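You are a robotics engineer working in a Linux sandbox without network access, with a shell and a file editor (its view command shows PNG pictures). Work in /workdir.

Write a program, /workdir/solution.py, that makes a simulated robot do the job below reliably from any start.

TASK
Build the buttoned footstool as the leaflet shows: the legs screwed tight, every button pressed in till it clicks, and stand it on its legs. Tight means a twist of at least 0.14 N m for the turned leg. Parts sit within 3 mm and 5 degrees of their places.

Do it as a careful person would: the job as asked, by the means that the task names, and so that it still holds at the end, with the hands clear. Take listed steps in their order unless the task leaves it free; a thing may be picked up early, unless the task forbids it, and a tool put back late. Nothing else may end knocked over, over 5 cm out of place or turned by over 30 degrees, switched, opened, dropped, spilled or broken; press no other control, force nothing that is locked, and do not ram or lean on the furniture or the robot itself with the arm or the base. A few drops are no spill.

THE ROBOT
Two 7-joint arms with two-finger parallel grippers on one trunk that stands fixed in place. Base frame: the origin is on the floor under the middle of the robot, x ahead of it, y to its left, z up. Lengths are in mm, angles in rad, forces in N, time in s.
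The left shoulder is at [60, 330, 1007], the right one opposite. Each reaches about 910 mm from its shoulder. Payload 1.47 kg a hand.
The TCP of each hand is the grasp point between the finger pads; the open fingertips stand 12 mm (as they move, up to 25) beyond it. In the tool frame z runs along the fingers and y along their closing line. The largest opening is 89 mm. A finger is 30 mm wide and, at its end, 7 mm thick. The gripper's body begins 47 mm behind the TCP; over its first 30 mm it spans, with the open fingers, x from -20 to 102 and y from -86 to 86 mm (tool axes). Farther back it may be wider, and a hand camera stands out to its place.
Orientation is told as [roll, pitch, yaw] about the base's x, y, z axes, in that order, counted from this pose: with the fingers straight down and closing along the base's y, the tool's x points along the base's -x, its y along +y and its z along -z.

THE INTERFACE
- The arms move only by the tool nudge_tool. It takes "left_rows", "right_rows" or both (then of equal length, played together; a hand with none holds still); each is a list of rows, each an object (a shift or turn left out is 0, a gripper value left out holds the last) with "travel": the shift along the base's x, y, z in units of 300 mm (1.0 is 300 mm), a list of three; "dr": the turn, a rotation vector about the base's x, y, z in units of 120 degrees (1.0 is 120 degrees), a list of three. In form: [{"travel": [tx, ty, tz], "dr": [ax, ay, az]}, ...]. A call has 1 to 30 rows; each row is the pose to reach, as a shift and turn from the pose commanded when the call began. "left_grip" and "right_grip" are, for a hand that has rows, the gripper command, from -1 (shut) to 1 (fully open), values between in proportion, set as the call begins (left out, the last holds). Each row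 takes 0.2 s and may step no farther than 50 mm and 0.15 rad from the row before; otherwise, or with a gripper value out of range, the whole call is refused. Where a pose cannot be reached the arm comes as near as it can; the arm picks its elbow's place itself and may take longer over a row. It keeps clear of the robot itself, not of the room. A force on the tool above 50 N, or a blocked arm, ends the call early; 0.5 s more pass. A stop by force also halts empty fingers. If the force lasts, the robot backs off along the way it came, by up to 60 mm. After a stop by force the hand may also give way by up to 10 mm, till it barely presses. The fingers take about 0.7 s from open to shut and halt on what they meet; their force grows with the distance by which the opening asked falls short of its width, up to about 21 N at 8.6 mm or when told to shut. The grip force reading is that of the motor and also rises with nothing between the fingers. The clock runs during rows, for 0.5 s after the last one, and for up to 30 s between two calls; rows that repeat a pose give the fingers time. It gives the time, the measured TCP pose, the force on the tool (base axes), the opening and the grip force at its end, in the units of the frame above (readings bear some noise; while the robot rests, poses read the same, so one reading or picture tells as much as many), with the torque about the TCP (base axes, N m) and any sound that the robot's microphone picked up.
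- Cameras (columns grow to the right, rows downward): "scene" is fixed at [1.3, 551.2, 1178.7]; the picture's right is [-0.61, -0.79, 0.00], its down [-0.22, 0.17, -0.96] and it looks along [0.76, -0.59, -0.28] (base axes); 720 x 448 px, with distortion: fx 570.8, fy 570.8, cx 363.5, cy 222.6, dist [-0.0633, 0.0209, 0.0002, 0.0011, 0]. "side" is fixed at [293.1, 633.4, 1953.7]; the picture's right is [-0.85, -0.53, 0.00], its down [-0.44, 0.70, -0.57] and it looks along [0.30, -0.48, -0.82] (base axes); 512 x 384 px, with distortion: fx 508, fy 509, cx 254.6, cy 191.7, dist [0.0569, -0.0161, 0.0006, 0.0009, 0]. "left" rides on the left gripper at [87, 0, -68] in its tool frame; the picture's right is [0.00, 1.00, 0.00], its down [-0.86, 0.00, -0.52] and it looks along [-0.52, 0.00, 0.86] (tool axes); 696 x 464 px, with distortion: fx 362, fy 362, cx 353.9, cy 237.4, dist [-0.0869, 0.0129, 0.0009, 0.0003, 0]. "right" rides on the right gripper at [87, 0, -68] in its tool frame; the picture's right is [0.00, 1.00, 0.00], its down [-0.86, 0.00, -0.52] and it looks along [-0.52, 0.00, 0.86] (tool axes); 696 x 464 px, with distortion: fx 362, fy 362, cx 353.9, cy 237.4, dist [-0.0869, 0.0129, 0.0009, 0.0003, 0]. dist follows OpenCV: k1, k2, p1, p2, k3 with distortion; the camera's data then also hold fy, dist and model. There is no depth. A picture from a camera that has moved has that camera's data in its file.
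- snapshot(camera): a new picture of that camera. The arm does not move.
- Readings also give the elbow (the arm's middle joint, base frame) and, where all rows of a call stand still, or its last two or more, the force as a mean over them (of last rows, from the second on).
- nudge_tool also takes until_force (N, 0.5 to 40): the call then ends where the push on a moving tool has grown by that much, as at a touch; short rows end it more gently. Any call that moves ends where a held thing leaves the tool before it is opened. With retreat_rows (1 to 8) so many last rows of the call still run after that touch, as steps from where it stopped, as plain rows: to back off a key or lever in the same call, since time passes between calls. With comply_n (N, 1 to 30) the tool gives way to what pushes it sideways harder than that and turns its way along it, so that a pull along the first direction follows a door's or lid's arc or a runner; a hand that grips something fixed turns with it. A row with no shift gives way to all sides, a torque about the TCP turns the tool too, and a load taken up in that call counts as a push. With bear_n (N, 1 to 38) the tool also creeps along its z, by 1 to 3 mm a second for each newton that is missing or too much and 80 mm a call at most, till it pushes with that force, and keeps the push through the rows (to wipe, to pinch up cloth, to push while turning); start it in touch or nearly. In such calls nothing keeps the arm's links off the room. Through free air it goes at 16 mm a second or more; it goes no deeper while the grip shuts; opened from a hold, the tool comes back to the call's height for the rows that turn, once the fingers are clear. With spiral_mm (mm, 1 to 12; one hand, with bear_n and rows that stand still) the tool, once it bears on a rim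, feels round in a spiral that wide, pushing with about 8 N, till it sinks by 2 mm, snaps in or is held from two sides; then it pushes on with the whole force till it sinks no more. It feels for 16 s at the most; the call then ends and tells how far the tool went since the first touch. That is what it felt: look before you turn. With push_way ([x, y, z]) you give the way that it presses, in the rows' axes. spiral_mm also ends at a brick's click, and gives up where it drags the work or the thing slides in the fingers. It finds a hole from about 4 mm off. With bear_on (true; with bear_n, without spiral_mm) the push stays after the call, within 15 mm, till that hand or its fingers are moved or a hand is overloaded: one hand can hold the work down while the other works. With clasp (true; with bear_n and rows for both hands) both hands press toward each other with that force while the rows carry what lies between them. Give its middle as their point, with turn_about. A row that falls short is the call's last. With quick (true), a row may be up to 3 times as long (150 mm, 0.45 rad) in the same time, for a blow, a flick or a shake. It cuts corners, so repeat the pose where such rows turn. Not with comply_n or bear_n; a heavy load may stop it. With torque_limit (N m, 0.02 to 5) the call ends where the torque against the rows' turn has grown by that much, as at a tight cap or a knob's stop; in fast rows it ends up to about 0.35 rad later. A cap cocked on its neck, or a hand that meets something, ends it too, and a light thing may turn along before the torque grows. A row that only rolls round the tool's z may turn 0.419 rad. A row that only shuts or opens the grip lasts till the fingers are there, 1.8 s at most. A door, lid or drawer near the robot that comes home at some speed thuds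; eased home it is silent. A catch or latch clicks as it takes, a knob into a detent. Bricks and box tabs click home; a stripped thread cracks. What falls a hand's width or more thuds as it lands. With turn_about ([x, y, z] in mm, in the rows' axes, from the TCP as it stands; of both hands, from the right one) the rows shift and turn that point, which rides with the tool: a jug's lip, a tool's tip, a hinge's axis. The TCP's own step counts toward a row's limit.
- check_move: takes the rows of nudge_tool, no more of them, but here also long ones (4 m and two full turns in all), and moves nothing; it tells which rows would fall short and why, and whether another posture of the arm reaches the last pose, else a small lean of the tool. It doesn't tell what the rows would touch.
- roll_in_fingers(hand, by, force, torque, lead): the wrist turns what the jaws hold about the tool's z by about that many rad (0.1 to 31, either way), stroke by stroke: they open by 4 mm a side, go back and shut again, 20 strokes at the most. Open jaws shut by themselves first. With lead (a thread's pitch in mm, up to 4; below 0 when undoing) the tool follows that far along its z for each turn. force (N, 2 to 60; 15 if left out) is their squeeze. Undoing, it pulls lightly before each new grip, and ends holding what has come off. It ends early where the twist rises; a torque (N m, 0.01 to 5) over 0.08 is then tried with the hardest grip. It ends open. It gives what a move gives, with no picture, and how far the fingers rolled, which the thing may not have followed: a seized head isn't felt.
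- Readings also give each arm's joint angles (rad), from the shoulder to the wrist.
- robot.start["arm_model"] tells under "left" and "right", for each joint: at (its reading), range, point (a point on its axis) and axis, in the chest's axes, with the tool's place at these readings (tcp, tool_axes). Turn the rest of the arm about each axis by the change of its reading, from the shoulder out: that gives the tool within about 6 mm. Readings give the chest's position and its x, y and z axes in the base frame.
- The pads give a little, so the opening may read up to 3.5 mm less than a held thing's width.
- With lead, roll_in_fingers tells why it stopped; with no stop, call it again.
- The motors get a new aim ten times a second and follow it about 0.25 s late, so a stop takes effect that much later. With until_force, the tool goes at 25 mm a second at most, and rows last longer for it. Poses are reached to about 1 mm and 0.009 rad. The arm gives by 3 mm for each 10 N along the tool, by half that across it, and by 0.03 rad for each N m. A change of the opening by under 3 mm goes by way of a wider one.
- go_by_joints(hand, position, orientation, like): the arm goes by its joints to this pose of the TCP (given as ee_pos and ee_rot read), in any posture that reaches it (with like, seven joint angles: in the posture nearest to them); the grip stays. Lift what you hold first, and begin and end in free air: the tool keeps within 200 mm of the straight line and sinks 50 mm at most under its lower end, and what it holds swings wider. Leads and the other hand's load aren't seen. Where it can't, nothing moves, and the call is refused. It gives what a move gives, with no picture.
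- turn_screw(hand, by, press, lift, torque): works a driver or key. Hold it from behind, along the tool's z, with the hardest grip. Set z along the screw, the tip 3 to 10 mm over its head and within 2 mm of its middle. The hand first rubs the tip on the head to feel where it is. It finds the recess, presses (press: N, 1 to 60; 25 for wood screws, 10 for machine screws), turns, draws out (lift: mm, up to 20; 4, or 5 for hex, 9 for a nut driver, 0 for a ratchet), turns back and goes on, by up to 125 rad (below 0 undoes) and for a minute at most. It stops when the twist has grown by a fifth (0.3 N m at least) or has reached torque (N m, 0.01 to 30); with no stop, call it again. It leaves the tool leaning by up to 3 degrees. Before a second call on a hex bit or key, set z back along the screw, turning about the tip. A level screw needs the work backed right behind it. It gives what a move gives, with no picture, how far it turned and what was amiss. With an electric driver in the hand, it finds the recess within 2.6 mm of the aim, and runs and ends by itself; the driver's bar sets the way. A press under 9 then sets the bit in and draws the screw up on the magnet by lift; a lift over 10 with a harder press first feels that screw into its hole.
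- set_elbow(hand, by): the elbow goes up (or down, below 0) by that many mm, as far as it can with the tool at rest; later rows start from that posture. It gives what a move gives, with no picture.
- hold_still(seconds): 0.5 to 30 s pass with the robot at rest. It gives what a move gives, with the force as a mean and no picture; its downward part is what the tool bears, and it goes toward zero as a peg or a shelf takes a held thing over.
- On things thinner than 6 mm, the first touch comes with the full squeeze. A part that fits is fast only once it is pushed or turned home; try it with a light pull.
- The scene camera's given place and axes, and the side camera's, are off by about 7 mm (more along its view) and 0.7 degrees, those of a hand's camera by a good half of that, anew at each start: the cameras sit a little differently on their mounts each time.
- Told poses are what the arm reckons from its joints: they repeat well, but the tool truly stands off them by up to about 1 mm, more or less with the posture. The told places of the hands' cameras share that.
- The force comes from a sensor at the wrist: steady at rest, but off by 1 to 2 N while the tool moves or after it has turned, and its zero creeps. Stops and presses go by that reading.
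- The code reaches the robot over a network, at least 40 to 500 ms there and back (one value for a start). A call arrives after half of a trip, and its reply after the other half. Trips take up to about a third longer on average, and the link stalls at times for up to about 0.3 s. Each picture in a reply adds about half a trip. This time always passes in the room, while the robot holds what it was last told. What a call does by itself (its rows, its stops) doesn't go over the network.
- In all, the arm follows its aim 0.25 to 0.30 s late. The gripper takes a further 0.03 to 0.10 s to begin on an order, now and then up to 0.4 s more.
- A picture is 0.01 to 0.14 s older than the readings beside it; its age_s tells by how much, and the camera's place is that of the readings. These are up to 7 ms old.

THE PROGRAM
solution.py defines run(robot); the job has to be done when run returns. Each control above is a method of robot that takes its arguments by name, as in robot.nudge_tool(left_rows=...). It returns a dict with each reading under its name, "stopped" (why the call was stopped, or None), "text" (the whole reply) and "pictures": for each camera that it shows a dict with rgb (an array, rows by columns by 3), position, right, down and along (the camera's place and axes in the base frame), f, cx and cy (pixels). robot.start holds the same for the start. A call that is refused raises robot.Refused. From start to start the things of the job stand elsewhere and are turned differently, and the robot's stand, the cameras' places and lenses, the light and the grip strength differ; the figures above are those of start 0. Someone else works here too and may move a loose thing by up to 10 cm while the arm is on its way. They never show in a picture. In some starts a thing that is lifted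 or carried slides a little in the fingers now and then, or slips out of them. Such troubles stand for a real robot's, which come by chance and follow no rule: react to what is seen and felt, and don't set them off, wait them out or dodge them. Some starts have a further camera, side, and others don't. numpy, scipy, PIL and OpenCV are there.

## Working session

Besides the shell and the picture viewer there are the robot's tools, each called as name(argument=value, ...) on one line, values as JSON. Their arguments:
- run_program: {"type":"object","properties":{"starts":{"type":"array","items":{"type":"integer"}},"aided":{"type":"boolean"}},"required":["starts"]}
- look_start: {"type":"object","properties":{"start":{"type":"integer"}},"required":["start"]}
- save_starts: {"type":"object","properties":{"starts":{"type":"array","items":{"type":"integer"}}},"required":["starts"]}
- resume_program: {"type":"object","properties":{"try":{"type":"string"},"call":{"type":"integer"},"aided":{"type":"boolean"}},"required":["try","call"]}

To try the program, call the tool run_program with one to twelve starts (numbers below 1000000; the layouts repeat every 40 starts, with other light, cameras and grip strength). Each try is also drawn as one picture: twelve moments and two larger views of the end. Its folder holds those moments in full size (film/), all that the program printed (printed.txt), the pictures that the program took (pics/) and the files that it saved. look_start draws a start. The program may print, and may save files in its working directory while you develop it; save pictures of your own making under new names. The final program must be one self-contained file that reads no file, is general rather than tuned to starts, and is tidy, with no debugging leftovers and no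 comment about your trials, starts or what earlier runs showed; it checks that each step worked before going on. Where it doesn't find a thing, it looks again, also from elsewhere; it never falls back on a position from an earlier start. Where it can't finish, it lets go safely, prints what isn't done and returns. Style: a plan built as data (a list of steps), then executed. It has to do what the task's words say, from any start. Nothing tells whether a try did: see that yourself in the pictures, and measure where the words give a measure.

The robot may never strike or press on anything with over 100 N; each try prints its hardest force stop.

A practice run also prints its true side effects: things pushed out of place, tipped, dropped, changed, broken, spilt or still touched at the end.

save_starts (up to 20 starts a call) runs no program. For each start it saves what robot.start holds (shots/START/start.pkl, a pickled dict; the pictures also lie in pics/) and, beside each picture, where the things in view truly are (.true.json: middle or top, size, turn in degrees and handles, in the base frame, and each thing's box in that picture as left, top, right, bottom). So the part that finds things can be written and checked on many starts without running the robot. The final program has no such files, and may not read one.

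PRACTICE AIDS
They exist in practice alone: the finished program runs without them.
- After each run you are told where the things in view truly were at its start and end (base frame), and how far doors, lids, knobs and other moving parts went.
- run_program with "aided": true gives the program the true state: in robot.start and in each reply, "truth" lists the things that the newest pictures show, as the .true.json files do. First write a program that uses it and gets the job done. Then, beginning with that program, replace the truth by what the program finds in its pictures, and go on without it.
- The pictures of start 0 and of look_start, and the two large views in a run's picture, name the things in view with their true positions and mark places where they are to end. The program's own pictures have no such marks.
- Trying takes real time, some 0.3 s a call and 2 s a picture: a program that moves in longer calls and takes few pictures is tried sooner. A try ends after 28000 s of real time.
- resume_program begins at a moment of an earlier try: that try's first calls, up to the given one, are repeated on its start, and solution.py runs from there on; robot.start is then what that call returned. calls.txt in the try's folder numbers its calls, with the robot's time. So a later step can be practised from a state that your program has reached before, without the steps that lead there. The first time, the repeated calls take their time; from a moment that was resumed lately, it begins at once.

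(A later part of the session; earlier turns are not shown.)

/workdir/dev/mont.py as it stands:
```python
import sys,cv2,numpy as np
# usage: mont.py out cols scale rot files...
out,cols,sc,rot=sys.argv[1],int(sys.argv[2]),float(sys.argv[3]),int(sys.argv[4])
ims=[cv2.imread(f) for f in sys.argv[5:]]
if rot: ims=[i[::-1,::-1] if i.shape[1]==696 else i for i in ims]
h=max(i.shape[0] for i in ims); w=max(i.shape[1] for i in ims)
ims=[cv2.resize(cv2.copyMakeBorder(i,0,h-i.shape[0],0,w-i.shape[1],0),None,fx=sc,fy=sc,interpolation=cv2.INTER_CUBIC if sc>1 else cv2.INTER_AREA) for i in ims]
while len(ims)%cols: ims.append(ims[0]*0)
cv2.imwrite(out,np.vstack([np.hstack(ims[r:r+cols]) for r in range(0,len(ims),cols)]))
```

run_program(starts=[0,1,2,5,6,10,12,15], aided=true)

```text
start 0: the program ran to its end; ended at 46 s after 27 calls; force stops 0; side effects: none; picture: runs/007_start0/film.png
truly, at the start (base frame, mm): footstool frame middle [742.0, 25.0, 789.0], turned -91.0 degrees; stool pad middle [755.0, 285.0, 799.0], turned -1.0 degrees; turned leg middle [658.0, -259.0, 824.0], turned -91.0 degrees; turned leg middle [659.0, -184.0, 824.0], turned -91.0 degrees; turned leg middle [743.0, -260.0, 824.0], turned -91.0 degrees; turned leg middle [744.0, -185.0, 824.0], turned -91.0 degrees; covered button middle [582.0, 194.0, 794.0], turned -91.0 degrees; covered button middle [581.0, 138.0, 794.0], turned -91.0 degrees; covered button middle [581.0, 82.0, 794.0], turned -91.0 degrees; covered button middle [580.0, 26.0, 794.0], turned -91.0 degrees; covered button middle [579.0, -30.0, 794.0], turned -91.0 degrees; covered button middle [578.0, -86.0, 794.0], turned -91.0 degrees; covered button middle [578.0, -142.0, 794.0], turned -91.0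 degrees
truly, at the end (base frame, mm): footstool frame middle [742.0, 25.0, 789.0], turned -91.0 degrees; stool pad middle [755.0, 285.0, 799.0], turned -1.0 degrees; turned leg middle [658.0, -259.0, 824.0], turned -91.0 degrees; turned leg middle [659.0, -184.0, 824.0], turned -91.0 degrees; turned leg middle [743.0, -260.0, 824.0], turned -91.0 degrees; turned leg middle [744.0, -185.0, 824.0], turned -91.0 degrees; covered button middle [582.0, 194.0, 794.0], turned -91.0 degrees; covered button middle [581.0, 138.0, 794.0], turned -91.0 degrees; covered button middle [581.0, 82.0, 794.0], turned -91.0 degrees; covered button middle [580.0, 26.0, 794.0], turned -91.0 degrees; covered button middle [579.0, -30.0, 794.0], turned -91.0 degrees; covered button middle [578.0, -86.0, 794.0], turned -91.0 degrees; covered button middle [578.0, -142.0, 794.0], turned -91.0 degrees; grey job board middle [722.0, 25.0, 779.0], turned -91.0 degrees

v right t 11.7 pos [640.1, -9.9, 950.4] rot [-0.002, 0.541, 3.136] F [-0.6, 1.4, 0.7] T [-0.13, -0.09, -0.08] w 88.8 g 0.0 q [1.3, 0.5, -0.8, 1.8, 0.1, 0.5, 0.5] 
v right t 14.2 pos [629.7, -240.0, 969.9] rot [0.002, 0.539, 3.142] F [-0.8, 1.4, 0.7] T [-0.15, -0.12, -0.09] w 88.8 g 0.0 q [1.2, 0.1, -1.0, 2.2, -0.0, 0.4, 0.2] 
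v right t 17.9 pos [700.0, -160.0, 949.9] rot [-0.25, -0.089, 1.581] F [-0.4, 0.8, 0.5] T [-0.11, -0.09, -0.01] w 88.8 g 0.1 q [0.9, 0.7, -0.9, 1.5, 0.7, 1.0, 1.5] 
v right t 21.4 pos [518.1, -98.1, 922.0] rot [-0.068, 0.512, 2.977] F [-0.7, 1.2, 0.8] T [-0.13, -0.08, -0.08] w 88.8 g 0.1 q [2.2, 0.2, -1.7, 2.4, -0.3, 0.4, 0.9] stopped in row 13 (right hand): the arm was blocked; the commanded pose is now the measured one
     the right upper arm leant on something, up to 45 N | stops so far: 1 | stopped in row 13 (right hand): the arm was blocked; the commanded pose is now the measured one
v left t 25.9 pos [599.9, 90.3, 970.1] rot [-0.002, 0.002, 0.266] F [-0.1, -0.2, -0.2] T [0.02, -0.03, 0.01] w 88.8 g 0.0 q [0.8, 0.4, -0.5, 1.5, 0.2, 1.3, -2.6] 
     the right upper arm leant on something, up to 30 N | stops so far: 2
v left t 29.2 pos [650.1, 0.6, 960.2] rot [-0.18, 0.105, 1.562] F [-0.5, -0.2, -0.4] T [-0.02, -0.13, 0.03] w 88.8 g 0.2 q [0.9, 0.7, -0.6, 1.3, 0.4, 1.1, -1.3] 
     the right upper arm leant on something, up to 25 N | stops so far: 2
v left t 33.5 pos [640.1, 10.0, 950.5] rot [0.003, 0.545, -3.138] F [-0.5, -0.5, -0.4] T [0.01, -0.16, 0.07] w 88.8 g 0.0 q [1.5, 0.7, -1.1, 1.8, 0.6, 0.6, 0.2] 
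     the right upper arm leant on something, up to 26 N | stops so far: 2
v left t 36.0 pos [629.8, 239.8, 969.7] rot [0.003, 0.545, -3.138] F [-0.7, -0.4, -0.3] T [-0.01, -0.18, 0.04] w 88.8 g 0.1 q [1.5, 0.3, -1.4, 2.2, 0.5, 0.4, -0.2] 
     the right upper arm leant on something, up to 35 N | hardest press of base, trunk or arm so far: 34 N | stops so far: 2
v left t 39.8 pos [700.8, 160.1, 950.4] rot [0.243, -0.089, -1.579] F [-0.4, -0.3, -0.2] T [0.01, -0.13, 0.03] w 88.8 g 0.1 q [1.0, 0.8, -1.2, 1.5, 0.9, 1.1, 1.4] 
     the right upper arm leant on something, up to 23 N | hardest press of base, trunk or arm so far: 34 N | stops so far: 2
v left t 43.5 pos [500.4, 89.9, 920.4] rot [-0.004, 0.543, 3.14] F [-0.9, -0.2, -0.4] T [-0.03, -0.2, 0.03] w 88.8 g 0.1 q [2.2, 0.5, -1.6, 2.4, 0.5, 0.4, 0.2] 
     the right upper arm leant on something, up to 27 N | hardest press of base, trunk or arm so far: 34 N | stops so far: 2

start 1: the program ran to its end; ended at 41 s after 27 calls; force stops 0; side effects: none; picture: runs/007_start1/film.png
truly, at the start (base frame, mm): footstool frame middle [742.0, 8.0, 789.0], turned -90.0 degrees; stool pad middle [751.0, 268.0, 799.0], turned 0.0 degrees; turned leg middle [663.0, -277.0, 824.0], turned -90.0 degrees; turned leg middle [662.0, -202.0, 824.0], turned -90.0 degrees; turned leg middle [748.0, -277.0, 824.0], turned -90.0 degrees; turned leg middle [747.0, -202.0, 824.0], turned -90.0 degrees; covered button middle [580.0, 175.0, 794.0], turned -90.0 degrees; covered button middle [580.0, 119.0, 794.0], turned -90.0 degrees; covered button middle [580.0, 63.0, 794.0], turned -90.0 degrees; covered button middle [580.0, 7.0, 794.0], turned -90.0 degrees; covered button middle [580.0, -49.0, 794.0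], turned -90.0 degrees; covered button middle [581.0, -105.0, 794.0], turned -90.0 degrees; covered button middle [581.0, -161.0, 794.0], turned -90.0 degrees
truly, at the end (base frame, mm): footstool frame middle [742.0, 8.0, 789.0], turned -90.0 degrees; stool pad middle [751.0, 268.0, 799.0], turned 0.0 degrees; turned leg middle [663.0, -277.0, 824.0], turned -90.0 degrees; turned leg middle [662.0, -202.0, 824.0], turned -90.0 degrees; turned leg middle [748.0, -277.0, 824.0], turned -90.0 degrees; turned leg middle [747.0, -202.0, 824.0], turned -90.0 degrees; covered button middle [580.0, 175.0, 794.0], turned -90.0 degrees; covered button middle [580.0, 119.0, 794.0], turned -90.0 degrees; covered button middle [580.0, 63.0, 794.0], turned -90.0 degrees; covered button middle [580.0, 7.0, 794.0], turned -90.0 degrees; covered button middle [580.0, -49.0, 794.0], turned -90.0 degrees; covered button middle [581.0, -105.0, 794.0], turned -90.0 degrees; covered button middle [581.0, -161.0, 794.0], turned -90.0 degrees; grey job board middle [722.0, 8.0, 779.0], turned -90.0 degrees
v right t 4.1 pos [600.1, -89.7, 969.7] rot [-0.002, -0.004, -0.257] F [0.5, 0.1, -0.3] T [-0.02, 0.08, 0.01] w 88.8 g 0.0 q [0.4, 0.4, -0.0, 1.5, -0.0, 1.2, -2.5] 
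v right t 7.0 pos [649.7, 0.4, 960.2] rot [0.183, 0.105, -1.562] F [-0.2, 0.4, -0.3] T [-0.05, 0.01, -0.01] w 88.8 g 0.0 q [0.6, 0.6, -0.2, 1.3, 0.1, 1.0, -1.1] 
v right t 10.2 pos [640.3, -10.1, 949.7] rot [-0.002, 0.537, 3.142] F [-0.3, -0.1, -0.4] T [0.0, 0.0, -0.01] w 88.8 g 0.1 q [1.2, 0.5, -0.7, 1.8, 0.0, 0.5, 0.6] 
v right t 12.2 pos [629.9, -239.8, 969.6] rot [-0.002, 0.541, 3.142] F [-0.2, 0.2, -0.1] T [-0.03, 0.04, -0.01] w 88.8 g 0.1 q [1.0, 0.1, -0.8, 2.2, -0.1, 0.4, 0.2] 
v right t 15.6 pos [699.8, -159.8, 949.2] rot [-0.246, -0.089, 1.583] F [-1.1, 0.8, -1.1] T [-0.11, -0.16, -0.04] w 88.8 g 0.0 q [0.9, 0.6, -0.8, 1.5, 0.6, 1.0, 1.5] 
v right t 19.0 pos [499.8, -89.7, 920.5] rot [-0.005, 0.543, -3.141] F [-0.5, -0.1, -0.4] T [0.0, -0.01, 0.0] w 88.8 g 0.0 q [1.6, -0.1, -1.0, 2.4, -0.9, 0.5, 1.2] 
v left t 23.9 pos [600.4, 90.5, 971.1] rot [-0.002, -0.004, 0.265] F [0.2, 0.1, 0.1] T [-0.02, 0.04, -0.01] w 88.8 g 0.1 q [0.7, 0.4, -0.4, 1.5, 0.2, 1.2, -2.6] 
     hardest press of base, trunk or arm so far: 55 N | stops so far: 1
v left t 26.8 pos [649.9, 0.2, 960.8] rot [-0.18, 0.097, 1.564] F [0.0, 0.2, 0.0] T [-0.06, 0.07, -0.06] w 88.8 g 0.0 q [0.9, 0.6, -0.6, 1.3, 0.4, 1.1, -1.3] 
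     hardest press of base, trunk or arm so far: 55 N | stops so far: 1
v left t 30.6 pos [639.7, 10.2, 950.7] rot [-0.005, 0.536, -3.142] F [-0.2, 0.2, 0.2] T [-0.06, 0.08, -0.09] w 88.8 g 0.0 q [1.5, 0.7, -1.1, 1.8, 0.5, 0.6, 0.3] 
     hardest press of base, trunk or arm so far: 55 N | stops so far: 1
v left t 32.7 pos [629.6, 240.0, 969.3] rot [-0.005, 0.536, -3.142] F [0.0, 0.0, 0.2] T [-0.04, 0.11, -0.08] w 88.8 g 0.1 q [1.5, 0.3, -1.3, 2.2, 0.4, 0.4, -0.1] 
     hardest press of base, trunk or arm so far: 55 N | stops so far: 1
v left t 36.0 pos [700.3, 159.6, 950.5] rot [0.243, -0.098, -1.583] F [0.0, 0.1, 0.1] T [-0.05, 0.05, -0.06] w 88.8 g 0.2 q [1.0, 0.8, -1.1, 1.5, 0.9, 1.1, 1.4] 
     hardest press of base, trunk or arm so far: 55 N | stops so far: 1
v left t 39.4 pos [499.5, 89.3, 919.8] rot [-0.002, 0.54, -3.14] F [-0.1, 0.5, 0.0] T [-0.12, 0.08, -0.11] w 88.8 g 0.1 q [2.3, 0.5, -1.7, 2.4, 0.4, 0.3, 0.3] 
     hardest press of base, trunk or arm so far: 55 N | stops so far: 1

start 2: the program ran to its end; ended at 41 s after 27 calls; force stops 0; side effects: none; picture: runs/007_start2/film.png
truly, at the start (base frame, mm): footstool frame middle [723.0, -15.0, 789.0], turned -89.0 degrees; stool pad middle [729.0, 245.0, 799.0], turned 1.0 degrees; turned leg middle [648.0, -302.0, 824.0], turned -89.0 degrees; turned leg middle [647.0, -227.0, 824.0], turned -89.0 degrees; turned leg middle [733.0, -300.0, 824.0], turned -89.0 degrees; turned leg middle [732.0, -225.0, 824.0], turned -89.0 degrees; covered button middle [559.0, 149.0, 794.0], turned -89.0 degrees; covered button middle [560.0, 93.0, 794.0], turned -89.0 degrees; covered button middle [561.0, 37.0, 794.0], turned -89.0 degrees; covered button middle [561.0, -19.0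, 794.0], turned -89.0 degrees; covered button middle [562.0, -75.0, 794.0], turned -89.0 degrees; covered button middle [563.0, -131.0, 794.0], turned -89.0 degrees; covered button middle [564.0, -187.0, 794.0], turned -89.0 degrees
truly, at the end (base frame, mm): footstool frame middle [723.0, -15.0, 789.0], turned -89.0 degrees; stool pad middle [729.0, 245.0, 799.0], turned 1.0 degrees; turned leg middle [648.0, -302.0, 824.0], turned -89.0 degrees; turned leg middle [647.0, -227.0, 824.0], turned -89.0 degrees; turned leg middle [733.0, -300.0, 824.0], turned -89.0 degrees; turned leg middle [732.0, -225.0, 824.0], turned -89.0 degrees; covered button middle [559.0, 149.0, 794.0], turned -89.0 degrees; covered button middle [560.0, 93.0, 794.0], turned -89.0 degrees; covered button middle [561.0, 37.0, 794.0], turned -89.0 degrees; covered button middle [561.0, -19.0, 794.0], turned -89.0 degrees; covered button middle [562.0, -75.0, 794.0], turned -89.0 degrees; covered button middle [563.0, -131.0, 794.0], turned -89.0 degrees; covered button middle [564.0, -187.0, 794.0], turned -89.0 degrees; grey job board middle [703.0, -16.0, 779.0], turned -89.0 degrees
v right t 4.5 pos [599.7, -89.7, 969.6] rot [-0.001, -0.002, -0.258] F [0.1, 0.1, -0.3] T [-0.02, 0.02, 0.0] w 88.8 g 0.0 q [0.4, 0.4, 0.0, 1.5, -0.0, 1.2, -2.5] 
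v right t 7.5 pos [649.9, 0.3, 959.6] rot [0.185, 0.104, -1.564] F [0.2, -0.1, -0.4] T [0.01, 0.1, -0.01] w 88.8 g 0.0 q [0.6, 0.6, -0.1, 1.3, 0.1, 1.0, -1.1] 
v right t 10.8 pos [639.9, -9.8, 949.1] rot [-0.002, 0.543, 3.141] F [0.2, -0.1, 0.1] T [0.02, 0.15, -0.03] w 88.8 g 0.0 q [1.2, 0.5, -0.7, 1.8, -0.0, 0.5, 0.6] 
v right t 12.9 pos [629.6, -240.0, 970.0] rot [-0.004, 0.543, -3.14] F [0.9, 0.2, -0.3] T [-0.02, 0.18, -0.05] w 88.8 g 0.0 q [0.9, 0.1, -0.8, 2.2, -0.1, 0.4, 0.2] 
v right t 16.4 pos [699.9, -160.1, 949.9] rot [-0.246, -0.089, 1.581] F [0.2, 0.0, -0.3] T [0.0, 0.08, -0.02] w 88.8 g 0.3 q [0.8, 0.6, -0.8, 1.5, 0.5, 1.0, 1.5] 
v right t 19.8 pos [500.0, -89.8, 919.7] rot [0.0, 0.543, -3.14] F [0.5, 0.0, -0.2] T [0.0, 0.14, -0.03] w 88.8 g 0.0 q [1.5, -0.1, -0.9, 2.4, -0.8, 0.4, 1.2] 
v left t 23.4 pos [600.4, 89.4, 969.3] rot [-0.004, 0.0, 0.26] F [0.0, -0.6, 0.4] T [0.08, 0.0, 0.0] w 88.8 g 0.0 q [0.7, 0.4, -0.4, 1.5, 0.2, 1.2, -2.6] 
     the right forearm leant on something, up to 10 N | stops so far: 1
v left t 26.4 pos [649.6, -0.4, 959.6] rot [-0.183, 0.104, 1.564] F [-0.2, -0.1, 1.1] T [0.04, 0.01, 0.0] w 88.8 g 0.0 q [0.9, 0.6, -0.6, 1.3, 0.4, 1.1, -1.3] 
     the right forearm leant on something, up to 11 N | stops so far: 1
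v left t 29.7 pos [640.1, 9.4, 949.7] rot [0.004, 0.538, 3.14] F [-0.6, -0.4, 1.8] T [0.07, 0.08, 0.03] w 88.8 g 0.0 q [1.4, 0.7, -1.1, 1.8, 0.5, 0.6, 0.3] 
     the right forearm leant on something, up to 10 N | stops so far: 1
v left t 32.5 pos [630.2, 239.1, 970.7] rot [0.0, 0.539, 3.14] F [-0.5, -0.4, 1.8] T [0.08, 0.09, 0.03] w 88.8 g 0.2 q [1.5, 0.3, -1.3, 2.2, 0.4, 0.4, -0.1] 
     the right forearm leant on something, up to 17 N | stops so far: 1
v left t 36.0 pos [700.0, 159.2, 950.4] rot [0.246, -0.086, -1.583] F [-0.2, -0.2, 1.0] T [0.05, 0.02, 0.01] w 88.8 g 0.0 q [1.0, 0.8, -1.1, 1.5, 0.9, 1.1, 1.4] 
     the right forearm leant on something, up to 10 N | stops so far: 1
v left t 39.4 pos [500.1, 89.0, 920.3] rot [-0.004, 0.541, 3.14] F [-0.6, 0.0, 1.9] T [0.01, 0.08, 0.01] w 88.8 g 0.0 q [2.3, 0.5, -1.7, 2.4, 0.4, 0.3, 0.3] 
     the right forearm leant on something, up to 14 N | stops so far: 1

start 5: the program ran to its end; ended at 39 s after 27 calls; force stops 0; side effects: none; picture: runs/007_start5/film.png
truly, at the start (base frame, mm): footstool frame middle [738.0, -13.0, 789.0], turned -87.0 degrees; stool pad middle [736.0, 247.0, 799.0], turned 3.0 degrees; turned leg middle [670.0, -301.0, 824.0], turned -87.0 degrees; turned leg middle [667.0, -226.0, 824.0], turned -87.0 degrees; turned leg middle [755.0, -297.0, 824.0], turned -87.0 degrees; turned leg middle [752.0, -222.0, 824.0], turned -87.0 degrees; covered button middle [569.0, 147.0, 794.0], turned -87.0 degrees; covered button middle [571.0, 91.0, 794.0], turned -87.0 degrees; covered button middle [574.0, 35.0, 794.0], turned -87.0 degrees; covered button middle [576.0, -21.0, 794.0], turned -87.0 degrees; covered button middle [579.0, -77.0, 794.0], turned -87.0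 degrees; covered button middle [581.0, -133.0, 794.0], turned -87.0 degrees; covered button middle [584.0, -189.0, 794.0], turned -87.0 degrees; grey job board middle [718.0, -14.0, 779.0], turned -87.0 degrees
truly, at the end (base frame, mm): footstool frame middle [738.0, -13.0, 789.0], turned -87.0 degrees; stool pad middle [736.0, 247.0, 799.0], turned 3.0 degrees; turned leg middle [670.0, -301.0, 824.0], turned -87.0 degrees; turned leg middle [667.0, -226.0, 824.0], turned -87.0 degrees; turned leg middle [755.0, -297.0, 824.0], turned -87.0 degrees; turned leg middle [752.0, -222.0, 824.0], turned -87.0 degrees; covered button middle [569.0, 147.0, 794.0], turned -87.0 degrees; covered button middle [571.0, 91.0, 794.0], turned -87.0 degrees; covered button middle [574.0, 35.0, 794.0], turned -87.0 degrees; covered button middle [576.0, -21.0, 794.0], turned -87.0 degrees; covered button middle [579.0, -77.0, 794.0], turned -87.0 degrees; covered button middle [581.0, -133.0, 794.0], turned -87.0 degrees; covered button middle [584.0, -189.0, 794.0], turned -87.0 degrees; grey job board middle [718.0, -14.0, 779.0], turned -87.0 degrees
.0, 0.4, 959.4] rot [0.181, 0.104, -1.562] F [0.3, -0.3, -0.3] T [0.01, 0.04, 0.0] w 88.8 g 0.1 q [0.8, 0.6, -0.4, 1.3, 0.2, 1.0, -1.2] 
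v right t 10.0 pos [640.2, -10.0, 950.1] rot [0.002, 0.541, 3.14] F [0.3, -0.2, 0.2] T [-0.04, 0.05, -0.01] w 88.8 g 0.1 q [1.3, 0.5, -0.9, 1.8, 0.2, 0.5, 0.5] 
v right t 11.9 pos [629.6, -239.8, 969.9] rot [0.002, 0.541, -3.142] F [0.5, -0.5, -0.3] T [0.0, 0.04, 0.01] w 88.8 g 0.0 q [1.2, 0.1, -1.1, 2.2, 0.0, 0.4, 0.2] 
v right t 15.2 pos [699.7, -159.6, 950.0] rot [-0.248, -0.091, 1.583] F [-0.2, -0.5, 0.2] T [0.05, -0.03, -0.02] w 88.8 g 0.1 q [1.0, 0.7, -1.0, 1.5, 0.7, 1.0, 1.4] 
v right t 18.5 pos [499.1, -89.9, 920.0] rot [0.002, 0.546, -3.14] F [0.6, -0.5, 0.1] T [0.0, 0.08, 0.03] w 88.8 g 0.1 q [2.4, 0.3, -1.8, 2.5, -0.1, 0.3, 0.7] 
v left t 21.6 pos [599.8, 90.4, 968.9] rot [-0.002, -0.004, 0.264] F [-0.5, -0.1, 0.0] T [0.0, -0.07, 0.0] w 88.8 g 0.0 q [0.7, 0.4, -0.3, 1.5, 0.1, 1.2, -2.5] 
     the right upper arm leant on something, up to 39 N | hardest press of base, trunk or arm so far: 38 N | stops so far: 1
v left t 24.5 pos [649.8, 0.2, 959.4] rot [-0.183, 0.1, 1.56] F [0.1, -0.1, -0.4] T [0.02, 0.02, 0.01] w 88.8 g 0.1 q [0.8, 0.6, -0.5, 1.3, 0.3, 1.1, -1.2] 
     the right upper arm leant on something, up to 31 N | hardest press of base, trunk or arm so far: 38 N | stops so far: 1
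v left t 27.6 pos [639.7, 10.2, 949.7] rot [0.007, 0.539, -3.136] F [0.0, 0.2, -0.2] T [-0.04, 0.01, -0.01] w 88.8 g 0.0 q [1.4, 0.6, -1.0, 1.8, 0.4, 0.6, 0.4] 
     the right upper arm leant on something, up to 28 N | hardest press of base, trunk or arm so far: 38 N | stops so far: 1
v left t 30.3 pos [629.7, 240.1, 969.6] rot [0.002, 0.541, -3.14] F [-0.1, -0.1, -0.3] T [0.01, -0.02, 0.01] w 88.8 g 0.0 q [1.4, 0.2, -1.2, 2.2, 0.2, 0.4, 0.0] 
     the right upper arm leant on something, up to 41 N | hardest press of base, trunk or arm so far: 40 N | stops so far: 1
v left t 33.6 pos [700.0, 160.1, 949.6] rot [0.244, -0.089, -1.584] F [-0.2, -0.4, -0.3] T [0.03, -0.02, 0.03] w 88.8 g 0.0 q [1.0, 0.8, -1.1, 1.5, 0.8, 1.1, 1.4] 
     the right upper arm leant on something, up to 29 N | hardest press of base, trunk or arm so far: 40 N | stops so far: 1
v left t 36.9 pos [499.8, 89.2, 920.2] rot [0.0, 0.541, 3.138] F [-0.2, -0.1, -0.2] T [0.01, -0.02, 0.02] w 88.8 g 0.1 q [2.3, 0.4, -1.7, 2.4, 0.2, 0.3, 0.5] 
     the right upper arm leant on something, up to 33 N | hardest press of base, trunk or arm so far: 40 N | stops so far: 1

start 6: the program ran to its end; ended at 38 s after 27 calls; force stops 0; side effects: none; picture: runs/007_start6/film.png
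truly, at the start (base frame, mm): footstool frame middle [726.0, -16.0, 789.0], turned -92.0 degrees; stool pad middle [743.0, 243.0, 799.0], turned -2.0 degrees; turned leg middle [638.0, -299.0, 824.0], turned -92.0 degrees; turned leg middle [640.0, -224.0, 824.0], turned -92.0 degrees; turned leg middle [723.0, -301.0, 824.0], turned -92.0 degrees; turned leg middle [725.0, -227.0, 824.0], turned -92.0 degrees; covered button middle [569.0, 155.0, 794.0], turned -92.0 degrees; covered button middle [567.0, 99.0, 794.0], turned -92.0 degrees; covered button middle [566.0, 43.0, 794.0], turned -92.0 degrees; covered button middle [564.0, -13.0, 794.0], turned -92.0 degrees; covered button middle [563.0, -69.0, 794.0], turned -92.0 degrees; covered button middle [561.0, -125.0, 794.0], turned -92.0 degrees; covered button middle [560.0, -181.0, 794.0], turned -92.0 degrees; grey job board middle [706.0, -16.0, 779.0], turned -92.0 degrees
truly, at the end (base frame, mm): footstool frame middle [726.0, -16.0, 789.0], turned -92.0 degrees; stool pad middle [743.0, 243.0, 799.0], turned -2.0 degrees; turned leg middle [638.0, -299.0, 824.0], turned -92.0 degrees; turned leg middle [640.0, -224.0, 824.0], turned -92.0 degrees; turned leg middle [723.0, -301.0, 824.0], turned -92.0 degrees; turned leg middle [725.0, -227.0, 824.0], turned -92.0 degrees; covered button middle [569.0, 155.0, 794.0], turned -92.0 degrees; covered button middle [567.0, 99.0, 794.0], turned -92.0 degrees; covered button middle [566.0, 43.0, 794.0], turned -92.0 degrees; covered button middle [564.0, -13.0, 794.0], turned -92.0 degrees; covered button middle [563.0, -69.0, 794.0], turned -92.0 degrees; covered button middle [561.0, -125.0, 794.0], turned -92.0 degrees; covered button middle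 [560.0, -181.0, 794.0], turned -92.0 degrees; grey job board middle [706.0, -16.0, 779.0], turned -92.0 degrees
4, 0.6, -0.9, 1.8, 0.3, 0.5, 0.4] 
v right t 12.0 pos [629.7, -239.7, 969.9] rot [0.003, 0.544, -3.138] F [1.6, -0.6, -0.5] T [0.09, 0.15, 0.06] w 88.9 g 0.1 q [1.3, 0.1, -1.2, 2.2, 0.1, 0.4, 0.1] 
v right t 15.3 pos [699.8, -159.8, 950.2] rot [-0.246, -0.087, 1.581] F [0.9, -0.4, -0.3] T [0.06, 0.11, 0.02] w 88.9 g 0.1 q [1.0, 0.7, -1.0, 1.5, 0.7, 1.0, 1.4] 
v right t 18.7 pos [500.1, -88.9, 920.0] rot [-0.002, 0.541, -3.14] F [1.3, -0.6, -0.5] T [0.1, 0.12, 0.06] w 88.9 g 0.0 q [2.3, 0.3, -1.8, 2.5, 0.0, 0.3, 0.6] 
v left t 22.0 pos [600.1, 89.6, 968.8] rot [0.002, 0.003, 0.264] F [0.1, -0.4, -0.8] T [0.06, 0.01, 0.01] w 88.9 g 0.0 q [0.8, 0.5, -0.4, 1.5, 0.2, 1.3, -2.6] 
     the right upper arm leant on something, up to 48 N | hardest press of base, trunk or arm so far: 48 N | stops so far: 1
v left t 24.9 pos [649.5, 0.2, 959.4] rot [-0.178, 0.107, 1.56] F [-1.2, -0.9, -3.0] T [0.09, -0.27, 0.05] w 88.9 g 0.0 q [0.9, 0.7, -0.6, 1.3, 0.4, 1.1, -1.3] 
     the right upper arm leant on something, up to 46 N | hardest press of base, trunk or arm so far: 48 N | stops so far: 1
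v left t 28.1 pos [640.0, 10.8, 949.4] rot [0.007, 0.543, -3.138] F [-1.9, -0.6, -4.0] T [0.09, -0.57, 0.06] w 88.9 g 0.1 q [1.5, 0.7, -1.1, 1.8, 0.6, 0.6, 0.2] 
     the right upper arm leant on something, up to 41 N | hardest press of base, trunk or arm so far: 48 N | stops so far: 1
v left t 29.1 pos [641.0, 48.7, 953.8] rot [0.002, 0.548, -3.124] F [0.6, 3.4, -3.3] T [-0.23, -0.33, -0.11] w 88.9 g 0.0 q [1.5, 0.6, -1.1, 1.8, 0.5, 0.6, 0.2] stopped in row 3 (right hand): the arm was blocked (upper arm on something outside); the commanded pose is now the measured one
     the right upper arm leant on something, up to 60 N | hardest press of base, trunk or arm so far: 59 N | stops so far: 2 | stopped in row 3 (right hand): the arm was blocked (upper arm on something outside); the commanded pose is now the measured one
v left t 32.5 pos [698.7, 153.0, 949.2] rot [0.257, -0.091, -1.59] F [-0.4, -0.7, -2.8] T [0.08, -0.16, 0.04] w 88.9 g 0.0 q [1.0, 0.8, -1.1, 1.5, 0.9, 1.1, 1.4] 
     the right upper arm leant on something, up to 48 N | hardest press of base, trunk or arm so far: 59 N | stops so far: 2
v left t 35.9 pos [497.8, 83.5, 919.1] rot [-0.004, 0.538, 3.124] F [-1.6, -1.1, -4.1] T [0.14, -0.53, 0.07] w 88.9 g 0.0 q [2.2, 0.5, -1.6, 2.4, 0.5, 0.3, 0.3] 
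     the right upper arm leant on something, up to 38 N | hardest press of base, trunk or arm so far: 59 N | stops so far: 2

start 10: the program ran to its end; ended at 44 s after 27 calls; force stops 0; side effects: none; picture: runs/007_start10/film.png
truly, at the start (base frame, mm): footstool frame middle [743.0, -7.0, 789.0], turned -93.0 degrees; stool pad middle [767.0, 252.0, 799.0], turned -3.0 degrees; turned leg middle [648.0, -287.0, 824.0], turned -93.0 degrees; turned leg middle [652.0, -212.0, 824.0], turned -93.0 degrees; turned leg middle [733.0, -292.0, 824.0], turned -93.0 degrees; turned leg middle [737.0, -217.0, 824.0], turned -93.0 degrees; covered button middle [591.0, 169.0, 794.0], turned -93.0 degrees; covered button middle [588.0, 113.0, 794.0], turned -93.0 degrees; covered button middle [585.0, 57.0, 794.0], turned -93.0 degrees; covered button middle [582.0, 1.0, 794.0], turned -93.0 degrees; covered button middle [579.0, -55.0, 794.0], turned -93.0 degrees; covered button middle [575.0, -111.0, 794.0], turned -93.0 degrees; covered button middle [572.0, -167.0, 794.0], turned -93.0 degrees
truly, at the end (base frame, mm): footstool frame middle [743.0, -7.0, 789.0], turned -93.0 degrees; stool pad middle [767.0, 252.0, 799.0], turned -3.0 degrees; turned leg middle [648.0, -287.0, 824.0], turned -93.0 degrees; turned leg middle [652.0, -212.0, 824.0], turned -93.0 degrees; turned leg middle [733.0, -292.0, 824.0], turned -93.0 degrees; turned leg middle [737.0, -217.0, 824.0], turned -93.0 degrees; covered button middle [591.0, 169.0, 794.0], turned -93.0 degrees; covered button middle [588.0, 113.0, 794.0], turned -93.0 degrees; covered button middle [585.0, 57.0, 794.0], turned -93.0 degrees; covered button middle [582.0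, 1.0, 794.0], turned -93.0 degrees; covered button middle [579.0, -55.0, 794.0], turned -93.0 degrees; covered button middle [575.0, -111.0, 794.0], turned -93.0 degrees; covered button middle [572.0, -167.0, 794.0], turned -93.0 degrees; grey job board middle [723.0, -6.0, 779.0], turned -93.0 degrees
0.7, 0.6, -0.3, 1.3, 0.2, 1.0, -1.2] 
v right t 11.4 pos [639.5, -10.2, 950.7] rot [-0.002, 0.539, 3.141] F [1.0, -0.1, 0.6] T [-0.06, 0.2, 0.03] w 88.7 g 0.1 q [1.2, 0.5, -0.8, 1.8, 0.1, 0.5, 0.5] 
v right t 13.6 pos [629.9, -240.1, 970.1] rot [-0.002, 0.539, -3.142] F [0.5, 0.1, 0.2] T [-0.08, 0.09, 0.02] w 88.7 g 0.0 q [1.1, 0.1, -1.0, 2.2, -0.0, 0.4, 0.2] 
v right t 17.2 pos [700.0, -160.0, 950.1] rot [-0.246, -0.084, 1.585] F [0.7, 0.3, 0.2] T [-0.11, 0.12, 0.03] w 88.7 g 0.1 q [0.9, 0.7, -0.9, 1.5, 0.6, 1.0, 1.5] 
v right t 20.7 pos [520.9, -100.4, 921.2] rot [-0.07, 0.51, 2.96] F [0.7, 0.4, 0.7] T [-0.12, 0.17, 0.0] w 88.7 g 0.0 q [2.2, 0.1, -1.7, 2.4, -0.4, 0.4, 1.0] stopped in row 13 (right hand): the arm was blocked; the commanded pose is now the measured one
     the right upper arm leant on something, up to 54 N | stops so far: 1 | stopped in row 13 (right hand): the arm was blocked; the commanded pose is now the measured one
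v left t 25.0 pos [600.2, 90.0, 969.5] rot [-0.003, 0.003, 0.265] F [-0.1, -0.5, 0.3] T [0.07, -0.02, 0.0] w 88.7 g 0.0 q [0.6, 0.4, -0.2, 1.5, 0.1, 1.2, -2.5] 
     the right upper arm leant on something, up to 20 N | stops so far: 2
v left t 28.2 pos [650.0, -0.7, 959.2] rot [-0.183, 0.105, 1.56] F [0.3, -1.9, 0.9] T [0.31, 0.06, 0.06] w 88.7 g 0.0 q [0.8, 0.6, -0.4, 1.3, 0.3, 1.0, -1.2] 
     the right upper arm leant on something, up to 19 N | stops so far: 2
v left t 31.6 pos [640.0, 10.0, 949.1] rot [0.002, 0.548, -3.136] F [0.2, -2.5, 1.4] T [0.32, 0.12, 0.2] w 88.7 g 0.0 q [1.4, 0.6, -0.9, 1.8, 0.3, 0.5, 0.4] 
     the right upper arm leant on something, up to 19 N | stops so far: 2
v left t 34.6 pos [630.1, 238.9, 970.4] rot [0.0, 0.548, -3.14] F [0.1, -2.2, 1.2] T [0.3, 0.1, 0.16] w 88.7 g 0.1 q [1.3, 0.2, -1.2, 2.2, 0.1, 0.4, 0.1] 
     the right upper arm leant on something, up to 32 N | hardest press of base, trunk or arm so far: 31 N | stops so far: 2
v left t 38.3 pos [700.8, 158.6, 949.7] rot [0.246, -0.082, -1.578] F [-0.3, -2.0, 1.1] T [0.3, 0.0, 0.08] w 88.7 g 0.1 q [1.0, 0.7, -1.0, 1.5, 0.7, 1.0, 1.4] 
     the right upper arm leant on something, up to 14 N | hardest press of base, trunk or arm so far: 31 N | stops so far: 2
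v left t 41.9 pos [500.4, 89.4, 920.0] rot [0.003, 0.543, -3.142] F [0.3, -2.5, 1.4] T [0.34, 0.14, 0.2] w 88.7 g 0.0 q [2.3, 0.3, -1.7, 2.5, 0.0, 0.3, 0.6] 
     the right upper arm leant on something, up to 25 N | hardest press of base, trunk or arm so far: 31 N | stops so far: 2

start 12: the program ran to its end; ended at 47 s after 27 calls; force stops 0; side effects: none; picture: runs/007_start12/film.png
truly, at the start (base frame, mm): footstool frame middle [730.0, 35.0, 789.0], turned -91.0 degrees; stool pad middle [746.0, 295.0, 799.0], turned -1.0 degrees; turned leg middle [643.0, -247.0, 824.0], turned -91.0 degrees; turned leg middle [645.0, -172.0, 824.0], turned -91.0 degrees; turned leg middle [728.0, -250.0, 824.0], turned -91.0 degrees; turned leg middle [730.0, -175.0, 824.0], turned -91.0 degrees; covered button middle [572.0, 207.0, 794.0], turned -91.0 degrees; covered button middle [571.0, 151.0, 794.0], turned -91.0 degrees; covered button middle [570.0, 95.0, 794.0], turned -91.0 degrees; covered button middle [568.0, 39.0, 794.0], turned -91.0 degrees; covered button middle [567.0, -17.0, 794.0], turned -91.0 degrees; covered button middle [565.0, -73.0, 794.0], turned -91.0 degrees; covered button middle [564.0, -129.0, 794.0], turned -91.0 degrees; grey job board middle [710.0, 36.0, 779.0], turned -91.0 degrees
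truly, at the end (base frame, mm): footstool frame middle [730.0, 35.0, 789.0], turned -91.0 degrees; stool pad middle [746.0, 295.0, 799.0], turned -1.0 degrees; turned leg middle [643.0, -247.0, 824.0], turned -91.0 degrees; turned leg middle [645.0, -172.0, 824.0], turned -91.0 degrees; turned leg middle [728.0, -250.0, 824.0], turned -91.0 degrees; turned leg middle [730.0, -175.0, 824.0], turned -91.0 degrees; covered button middle [572.0, 207.0, 794.0], turned -91.0 degrees; covered button middle [571.0, 151.0, 794.0], turned -91.0 degrees; covered button middle [570.0, 95.0, 794.0], turned -91.0 degrees; covered button middle [568.0, 39.0, 794.0], turned -91.0 degrees; covered button middle [567.0, -17.0, 794.0], turned -91.0 degrees; covered button middle [565.0, -73.0, 794.0], turned -91.0 degrees; covered button middle [564.0, -129.0, 794.0], turned -91.0 degrees; grey job board middle [710.0, 36.0, 779.0], turned -91.0 degrees
g 0.0 q [1.3, 0.6, -0.9, 1.8, 0.3, 0.5, 0.4] 
v right t 13.9 pos [629.8, -240.2, 969.8] rot [-0.004, 0.543, 3.14] F [0.9, 0.5, 2.6] T [-0.25, 0.18, -0.17] w 88.8 g 0.1 q [1.3, 0.1, -1.2, 2.2, 0.1, 0.4, 0.1] 
v right t 17.8 pos [700.0, -159.7, 950.0] rot [-0.246, -0.091, 1.583] F [0.9, 0.6, 1.8] T [-0.24, 0.1, -0.1] w 88.8 g 0.1 q [1.0, 0.7, -1.0, 1.5, 0.7, 1.0, 1.4] 
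v right t 21.7 pos [500.0, -89.6, 920.0] rot [0.001, 0.543, -3.141] F [1.3, 0.4, 3.1] T [-0.24, 0.26, -0.18] w 88.8 g 0.0 q [2.3, 0.3, -1.8, 2.5, -0.0, 0.3, 0.6] 
v left t 26.1 pos [599.3, 90.0, 969.5] rot [0.0, -0.002, 0.258] F [0.2, -0.1, -0.1] T [0.01, 0.03, -0.01] w 88.8 g 0.2 q [0.8, 0.5, -0.5, 1.5, 0.2, 1.3, -2.6] 
     the right upper arm leant on something, up to 41 N | hardest press of base, trunk or arm so far: 55 N | stops so far: 1
v left t 29.6 pos [649.4, -0.1, 960.1] rot [-0.182, 0.108, 1.56] F [-0.1, 0.0, -0.1] T [-0.01, -0.02, 0.01] w 88.8 g 0.2 q [1.0, 0.7, -0.7, 1.3, 0.5, 1.1, -1.3] 
     the right upper arm leant on something, up to 41 N | hardest press of base, trunk or arm so far: 55 N | stops so far: 1
v left t 33.3 pos [639.7, 9.9, 950.5] rot [0.002, 0.543, 3.138] F [-0.1, 0.1, -0.2] T [-0.03, -0.04, 0.0] w 88.8 g 0.2 q [1.5, 0.7, -1.2, 1.8, 0.6, 0.6, 0.2] 
     the right upper arm leant on something, up to 42 N | hardest press of base, trunk or arm so far: 55 N | stops so far: 1
v left t 35.0 pos [638.4, 54.9, 952.4] rot [-0.007, 0.543, 3.14] F [1.5, 2.4, -0.1] T [-0.21, 0.12, -0.07] w 88.8 g 0.1 q [1.5, 0.7, -1.2, 1.9, 0.6, 0.6, 0.1] stopped in row 3 (right hand): the arm was blocked (upper arm on something outside); the commanded pose is now the measured one
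     the right upper arm leant on something, up to 48 N | hardest press of base, trunk or arm so far: 55 N | stops so far: 2 | stopped in row 3 (right hand): the arm was blocked (upper arm on something outside); the commanded pose is now the measured one
v left t 39.8 pos [699.6, 155.5, 950.2] rot [0.258, -0.091, -1.59] F [0.6, -0.1, -0.1] T [-0.01, 0.08, -0.02] w 88.8 g 0.1 q [1.1, 0.8, -1.2, 1.5, 0.9, 1.1, 1.3] 
     the right upper arm leant on something, up to 57 N | hardest press of base, trunk or arm so far: 57 N | stops so far: 2
v left t 44.5 pos [499.1, 84.8, 920.9] rot [0.01, 0.539, 3.133] F [0.1, -0.2, -0.2] T [0.01, 0.0, 0.0] w 88.8 g 0.0 q [2.2, 0.5, -1.6, 2.4, 0.6, 0.4, 0.2] 
     the right upper arm leant on something, up to 44 N | hardest press of base, trunk or arm so far: 57 N | stops so far: 2

start 15: the program ran to its end; ended at 46 s after 27 calls; force stops 0; side effects: none; picture: runs/007_start15/film.png
truly, at the start (base frame, mm): footstool frame middle [746.0, -34.0, 789.0], turned -93.0 degrees; stool pad middle [770.0, 225.0, 799.0], turned -3.0 degrees; turned leg middle [651.0, -314.0, 824.0], turned -93.0 degrees; turned leg middle [655.0, -239.0, 824.0], turned -93.0 degrees; turned leg middle [736.0, -319.0, 824.0], turned -93.0 degrees; turned leg middle [740.0, -244.0, 824.0], turned -93.0 degrees; covered button middle [594.0, 142.0, 794.0], turned -93.0 degrees; covered button middle [591.0, 86.0, 794.0], turned -93.0 degrees; covered button middle [588.0, 30.0, 794.0], turned -93.0 degrees; covered button middle [585.0, -26.0, 794.0], turned -93.0 degrees; covered button middle [582.0, -82.0, 794.0], turned -93.0 degrees; covered button middle [579.0, -138.0, 794.0], turned -93.0 degrees; covered button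 middle [576.0, -194.0, 794.0], turned -93.0 degrees; grey job board middle [726.0, -33.0, 779.0], turned -93.0 degrees
truly, at the end (base frame, mm): footstool frame middle [746.0, -34.0, 789.0], turned -93.0 degrees; stool pad middle [770.0, 225.0, 799.0], turned -3.0 degrees; turned leg middle [651.0, -314.0, 824.0], turned -93.0 degrees; turned leg middle [655.0, -239.0, 824.0], turned -93.0 degrees; turned leg middle [736.0, -319.0, 824.0], turned -93.0 degrees; turned leg middle [740.0, -244.0, 824.0], turned -93.0 degrees; covered button middle [594.0, 142.0, 794.0], turned -93.0 degrees; covered button middle [591.0, 86.0, 794.0], turned -93.0 degrees; covered button middle [588.0, 30.0, 794.0], turned -93.0 degrees; covered button middle [585.0, -26.0, 794.0], turned -93.0 degrees; covered button middle [582.0, -82.0, 794.0], turned -93.0 degrees; covered button middle [579.0, -138.0, 794.0], turned -93.0 degrees; covered button middle [576.0, -194.0, 794.0], turned -93.0 degrees; grey job board middle [726.0, -33.0, 779.0], turned -93.0 degrees
087, 1.579] F [-0.7, 1.9, -0.7] T [-0.19, -0.12, -0.09] w 88.8 g 0.0 q [1.0, 0.8, -1.1, 1.5, 0.8, 1.1, 1.4] 
v right t 22.6 pos [499.9, -89.8, 920.4] rot [0.002, 0.547, -3.138] F [-0.5, 2.0, -1.4] T [-0.16, -0.18, -0.18] w 88.8 g 0.0 q [2.3, 0.4, -1.7, 2.5, 0.3, 0.3, 0.4] 
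v left t 25.9 pos [399.9, 327.6, 998.7] rot [0.0, 0.002, 0.515] F [0.1, -1.4, -1.3] T [0.14, 0.0, 0.03] w 88.8 g 0.0 q [0.2, -0.5, -0.2, 2.4, -0.1, 1.2, -2.6] stopped in row 2 (right hand): the arm was blocked (upper arm on something outside); the commanded pose is now the measured one
     the right upper arm leant on something, up to 86 N | hardest press of base, trunk or arm so far: 73 N | stops so far: 2 | stopped in row 2 (right hand): the arm was blocked (upper arm on something outside); the commanded pose is now the measured one
v left t 29.9 pos [651.0, 2.1, 960.8] rot [-0.178, 0.103, 1.569] F [1.1, -0.4, 0.2] T [0.06, 0.14, 0.06] w 88.8 g 0.1 q [0.5, 0.6, 0.1, 1.3, -0.0, 1.0, -1.0] 
     the right upper arm leant on something, up to 51 N | hardest press of base, trunk or arm so far: 73 N | stops so far: 2
v left t 33.8 pos [641.1, 12.5, 951.7] rot [0.005, 0.539, -3.133] F [1.3, -0.5, 0.2] T [0.07, 0.15, 0.11] w 88.8 g 0.1 q [0.9, 0.4, -0.4, 1.8, -0.3, 0.5, 0.8] 
     the right upper arm leant on something, up to 44 N | hardest press of base, trunk or arm so far: 73 N | stops so far: 2
v left t 35.8 pos [641.4, 59.2, 956.2] rot [-0.002, 0.547, -3.122] F [3.6, 3.6, 1.8] T [-0.28, 0.46, -0.1] w 88.8 g 0.1 q [0.9, 0.3, -0.4, 1.9, -0.3, 0.5, 0.7] stopped in row 3 (right hand): the arm was blocked (upper arm on something outside); the commanded pose is now the measured one
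     the right upper arm leant on something, up to 54 N | hardest press of base, trunk or arm so far: 73 N | stops so far: 3 | stopped in row 3 (right hand): the arm was blocked (upper arm on something outside); the commanded pose is now the measured one
v left t 39.8 pos [698.1, 151.9, 948.8] rot [0.257, -0.091, -1.593] F [0.8, -0.7, -0.3] T [0.11, 0.07, 0.08] w 88.8 g 0.1 q [0.6, 0.5, -0.5, 1.5, 0.3, 0.9, 1.6] 
     the right upper arm leant on something, up to 31 N | hardest press of base, trunk or arm so far: 73 N | stops so far: 3
v left t 44.0 pos [497.5, 82.5, 918.7] rot [0.004, 0.538, 3.128] F [1.1, -0.6, 0.3] T [0.09, 0.13, 0.12] w 88.8 g 0.1 q [1.0, -0.1, -0.4, 2.4, -0.8, 0.4, 1.2] 
     the right upper arm leant on something, up to 41 N | hardest press of base, trunk or arm so far: 73 N | stops so far: 3
```

```bash
cd /workdir; ls runs; R=runs/007_start0; python3 dev/mont.py my/a.png 3 .9 0 $R/right?.png $R/left?.png
```

```text
002_start1
003_start0
004_start0
005_start0
006_start0
007_start0
007_start1
007_start10
007_start12
007_start15
007_start2
007_start5
007_start6
```

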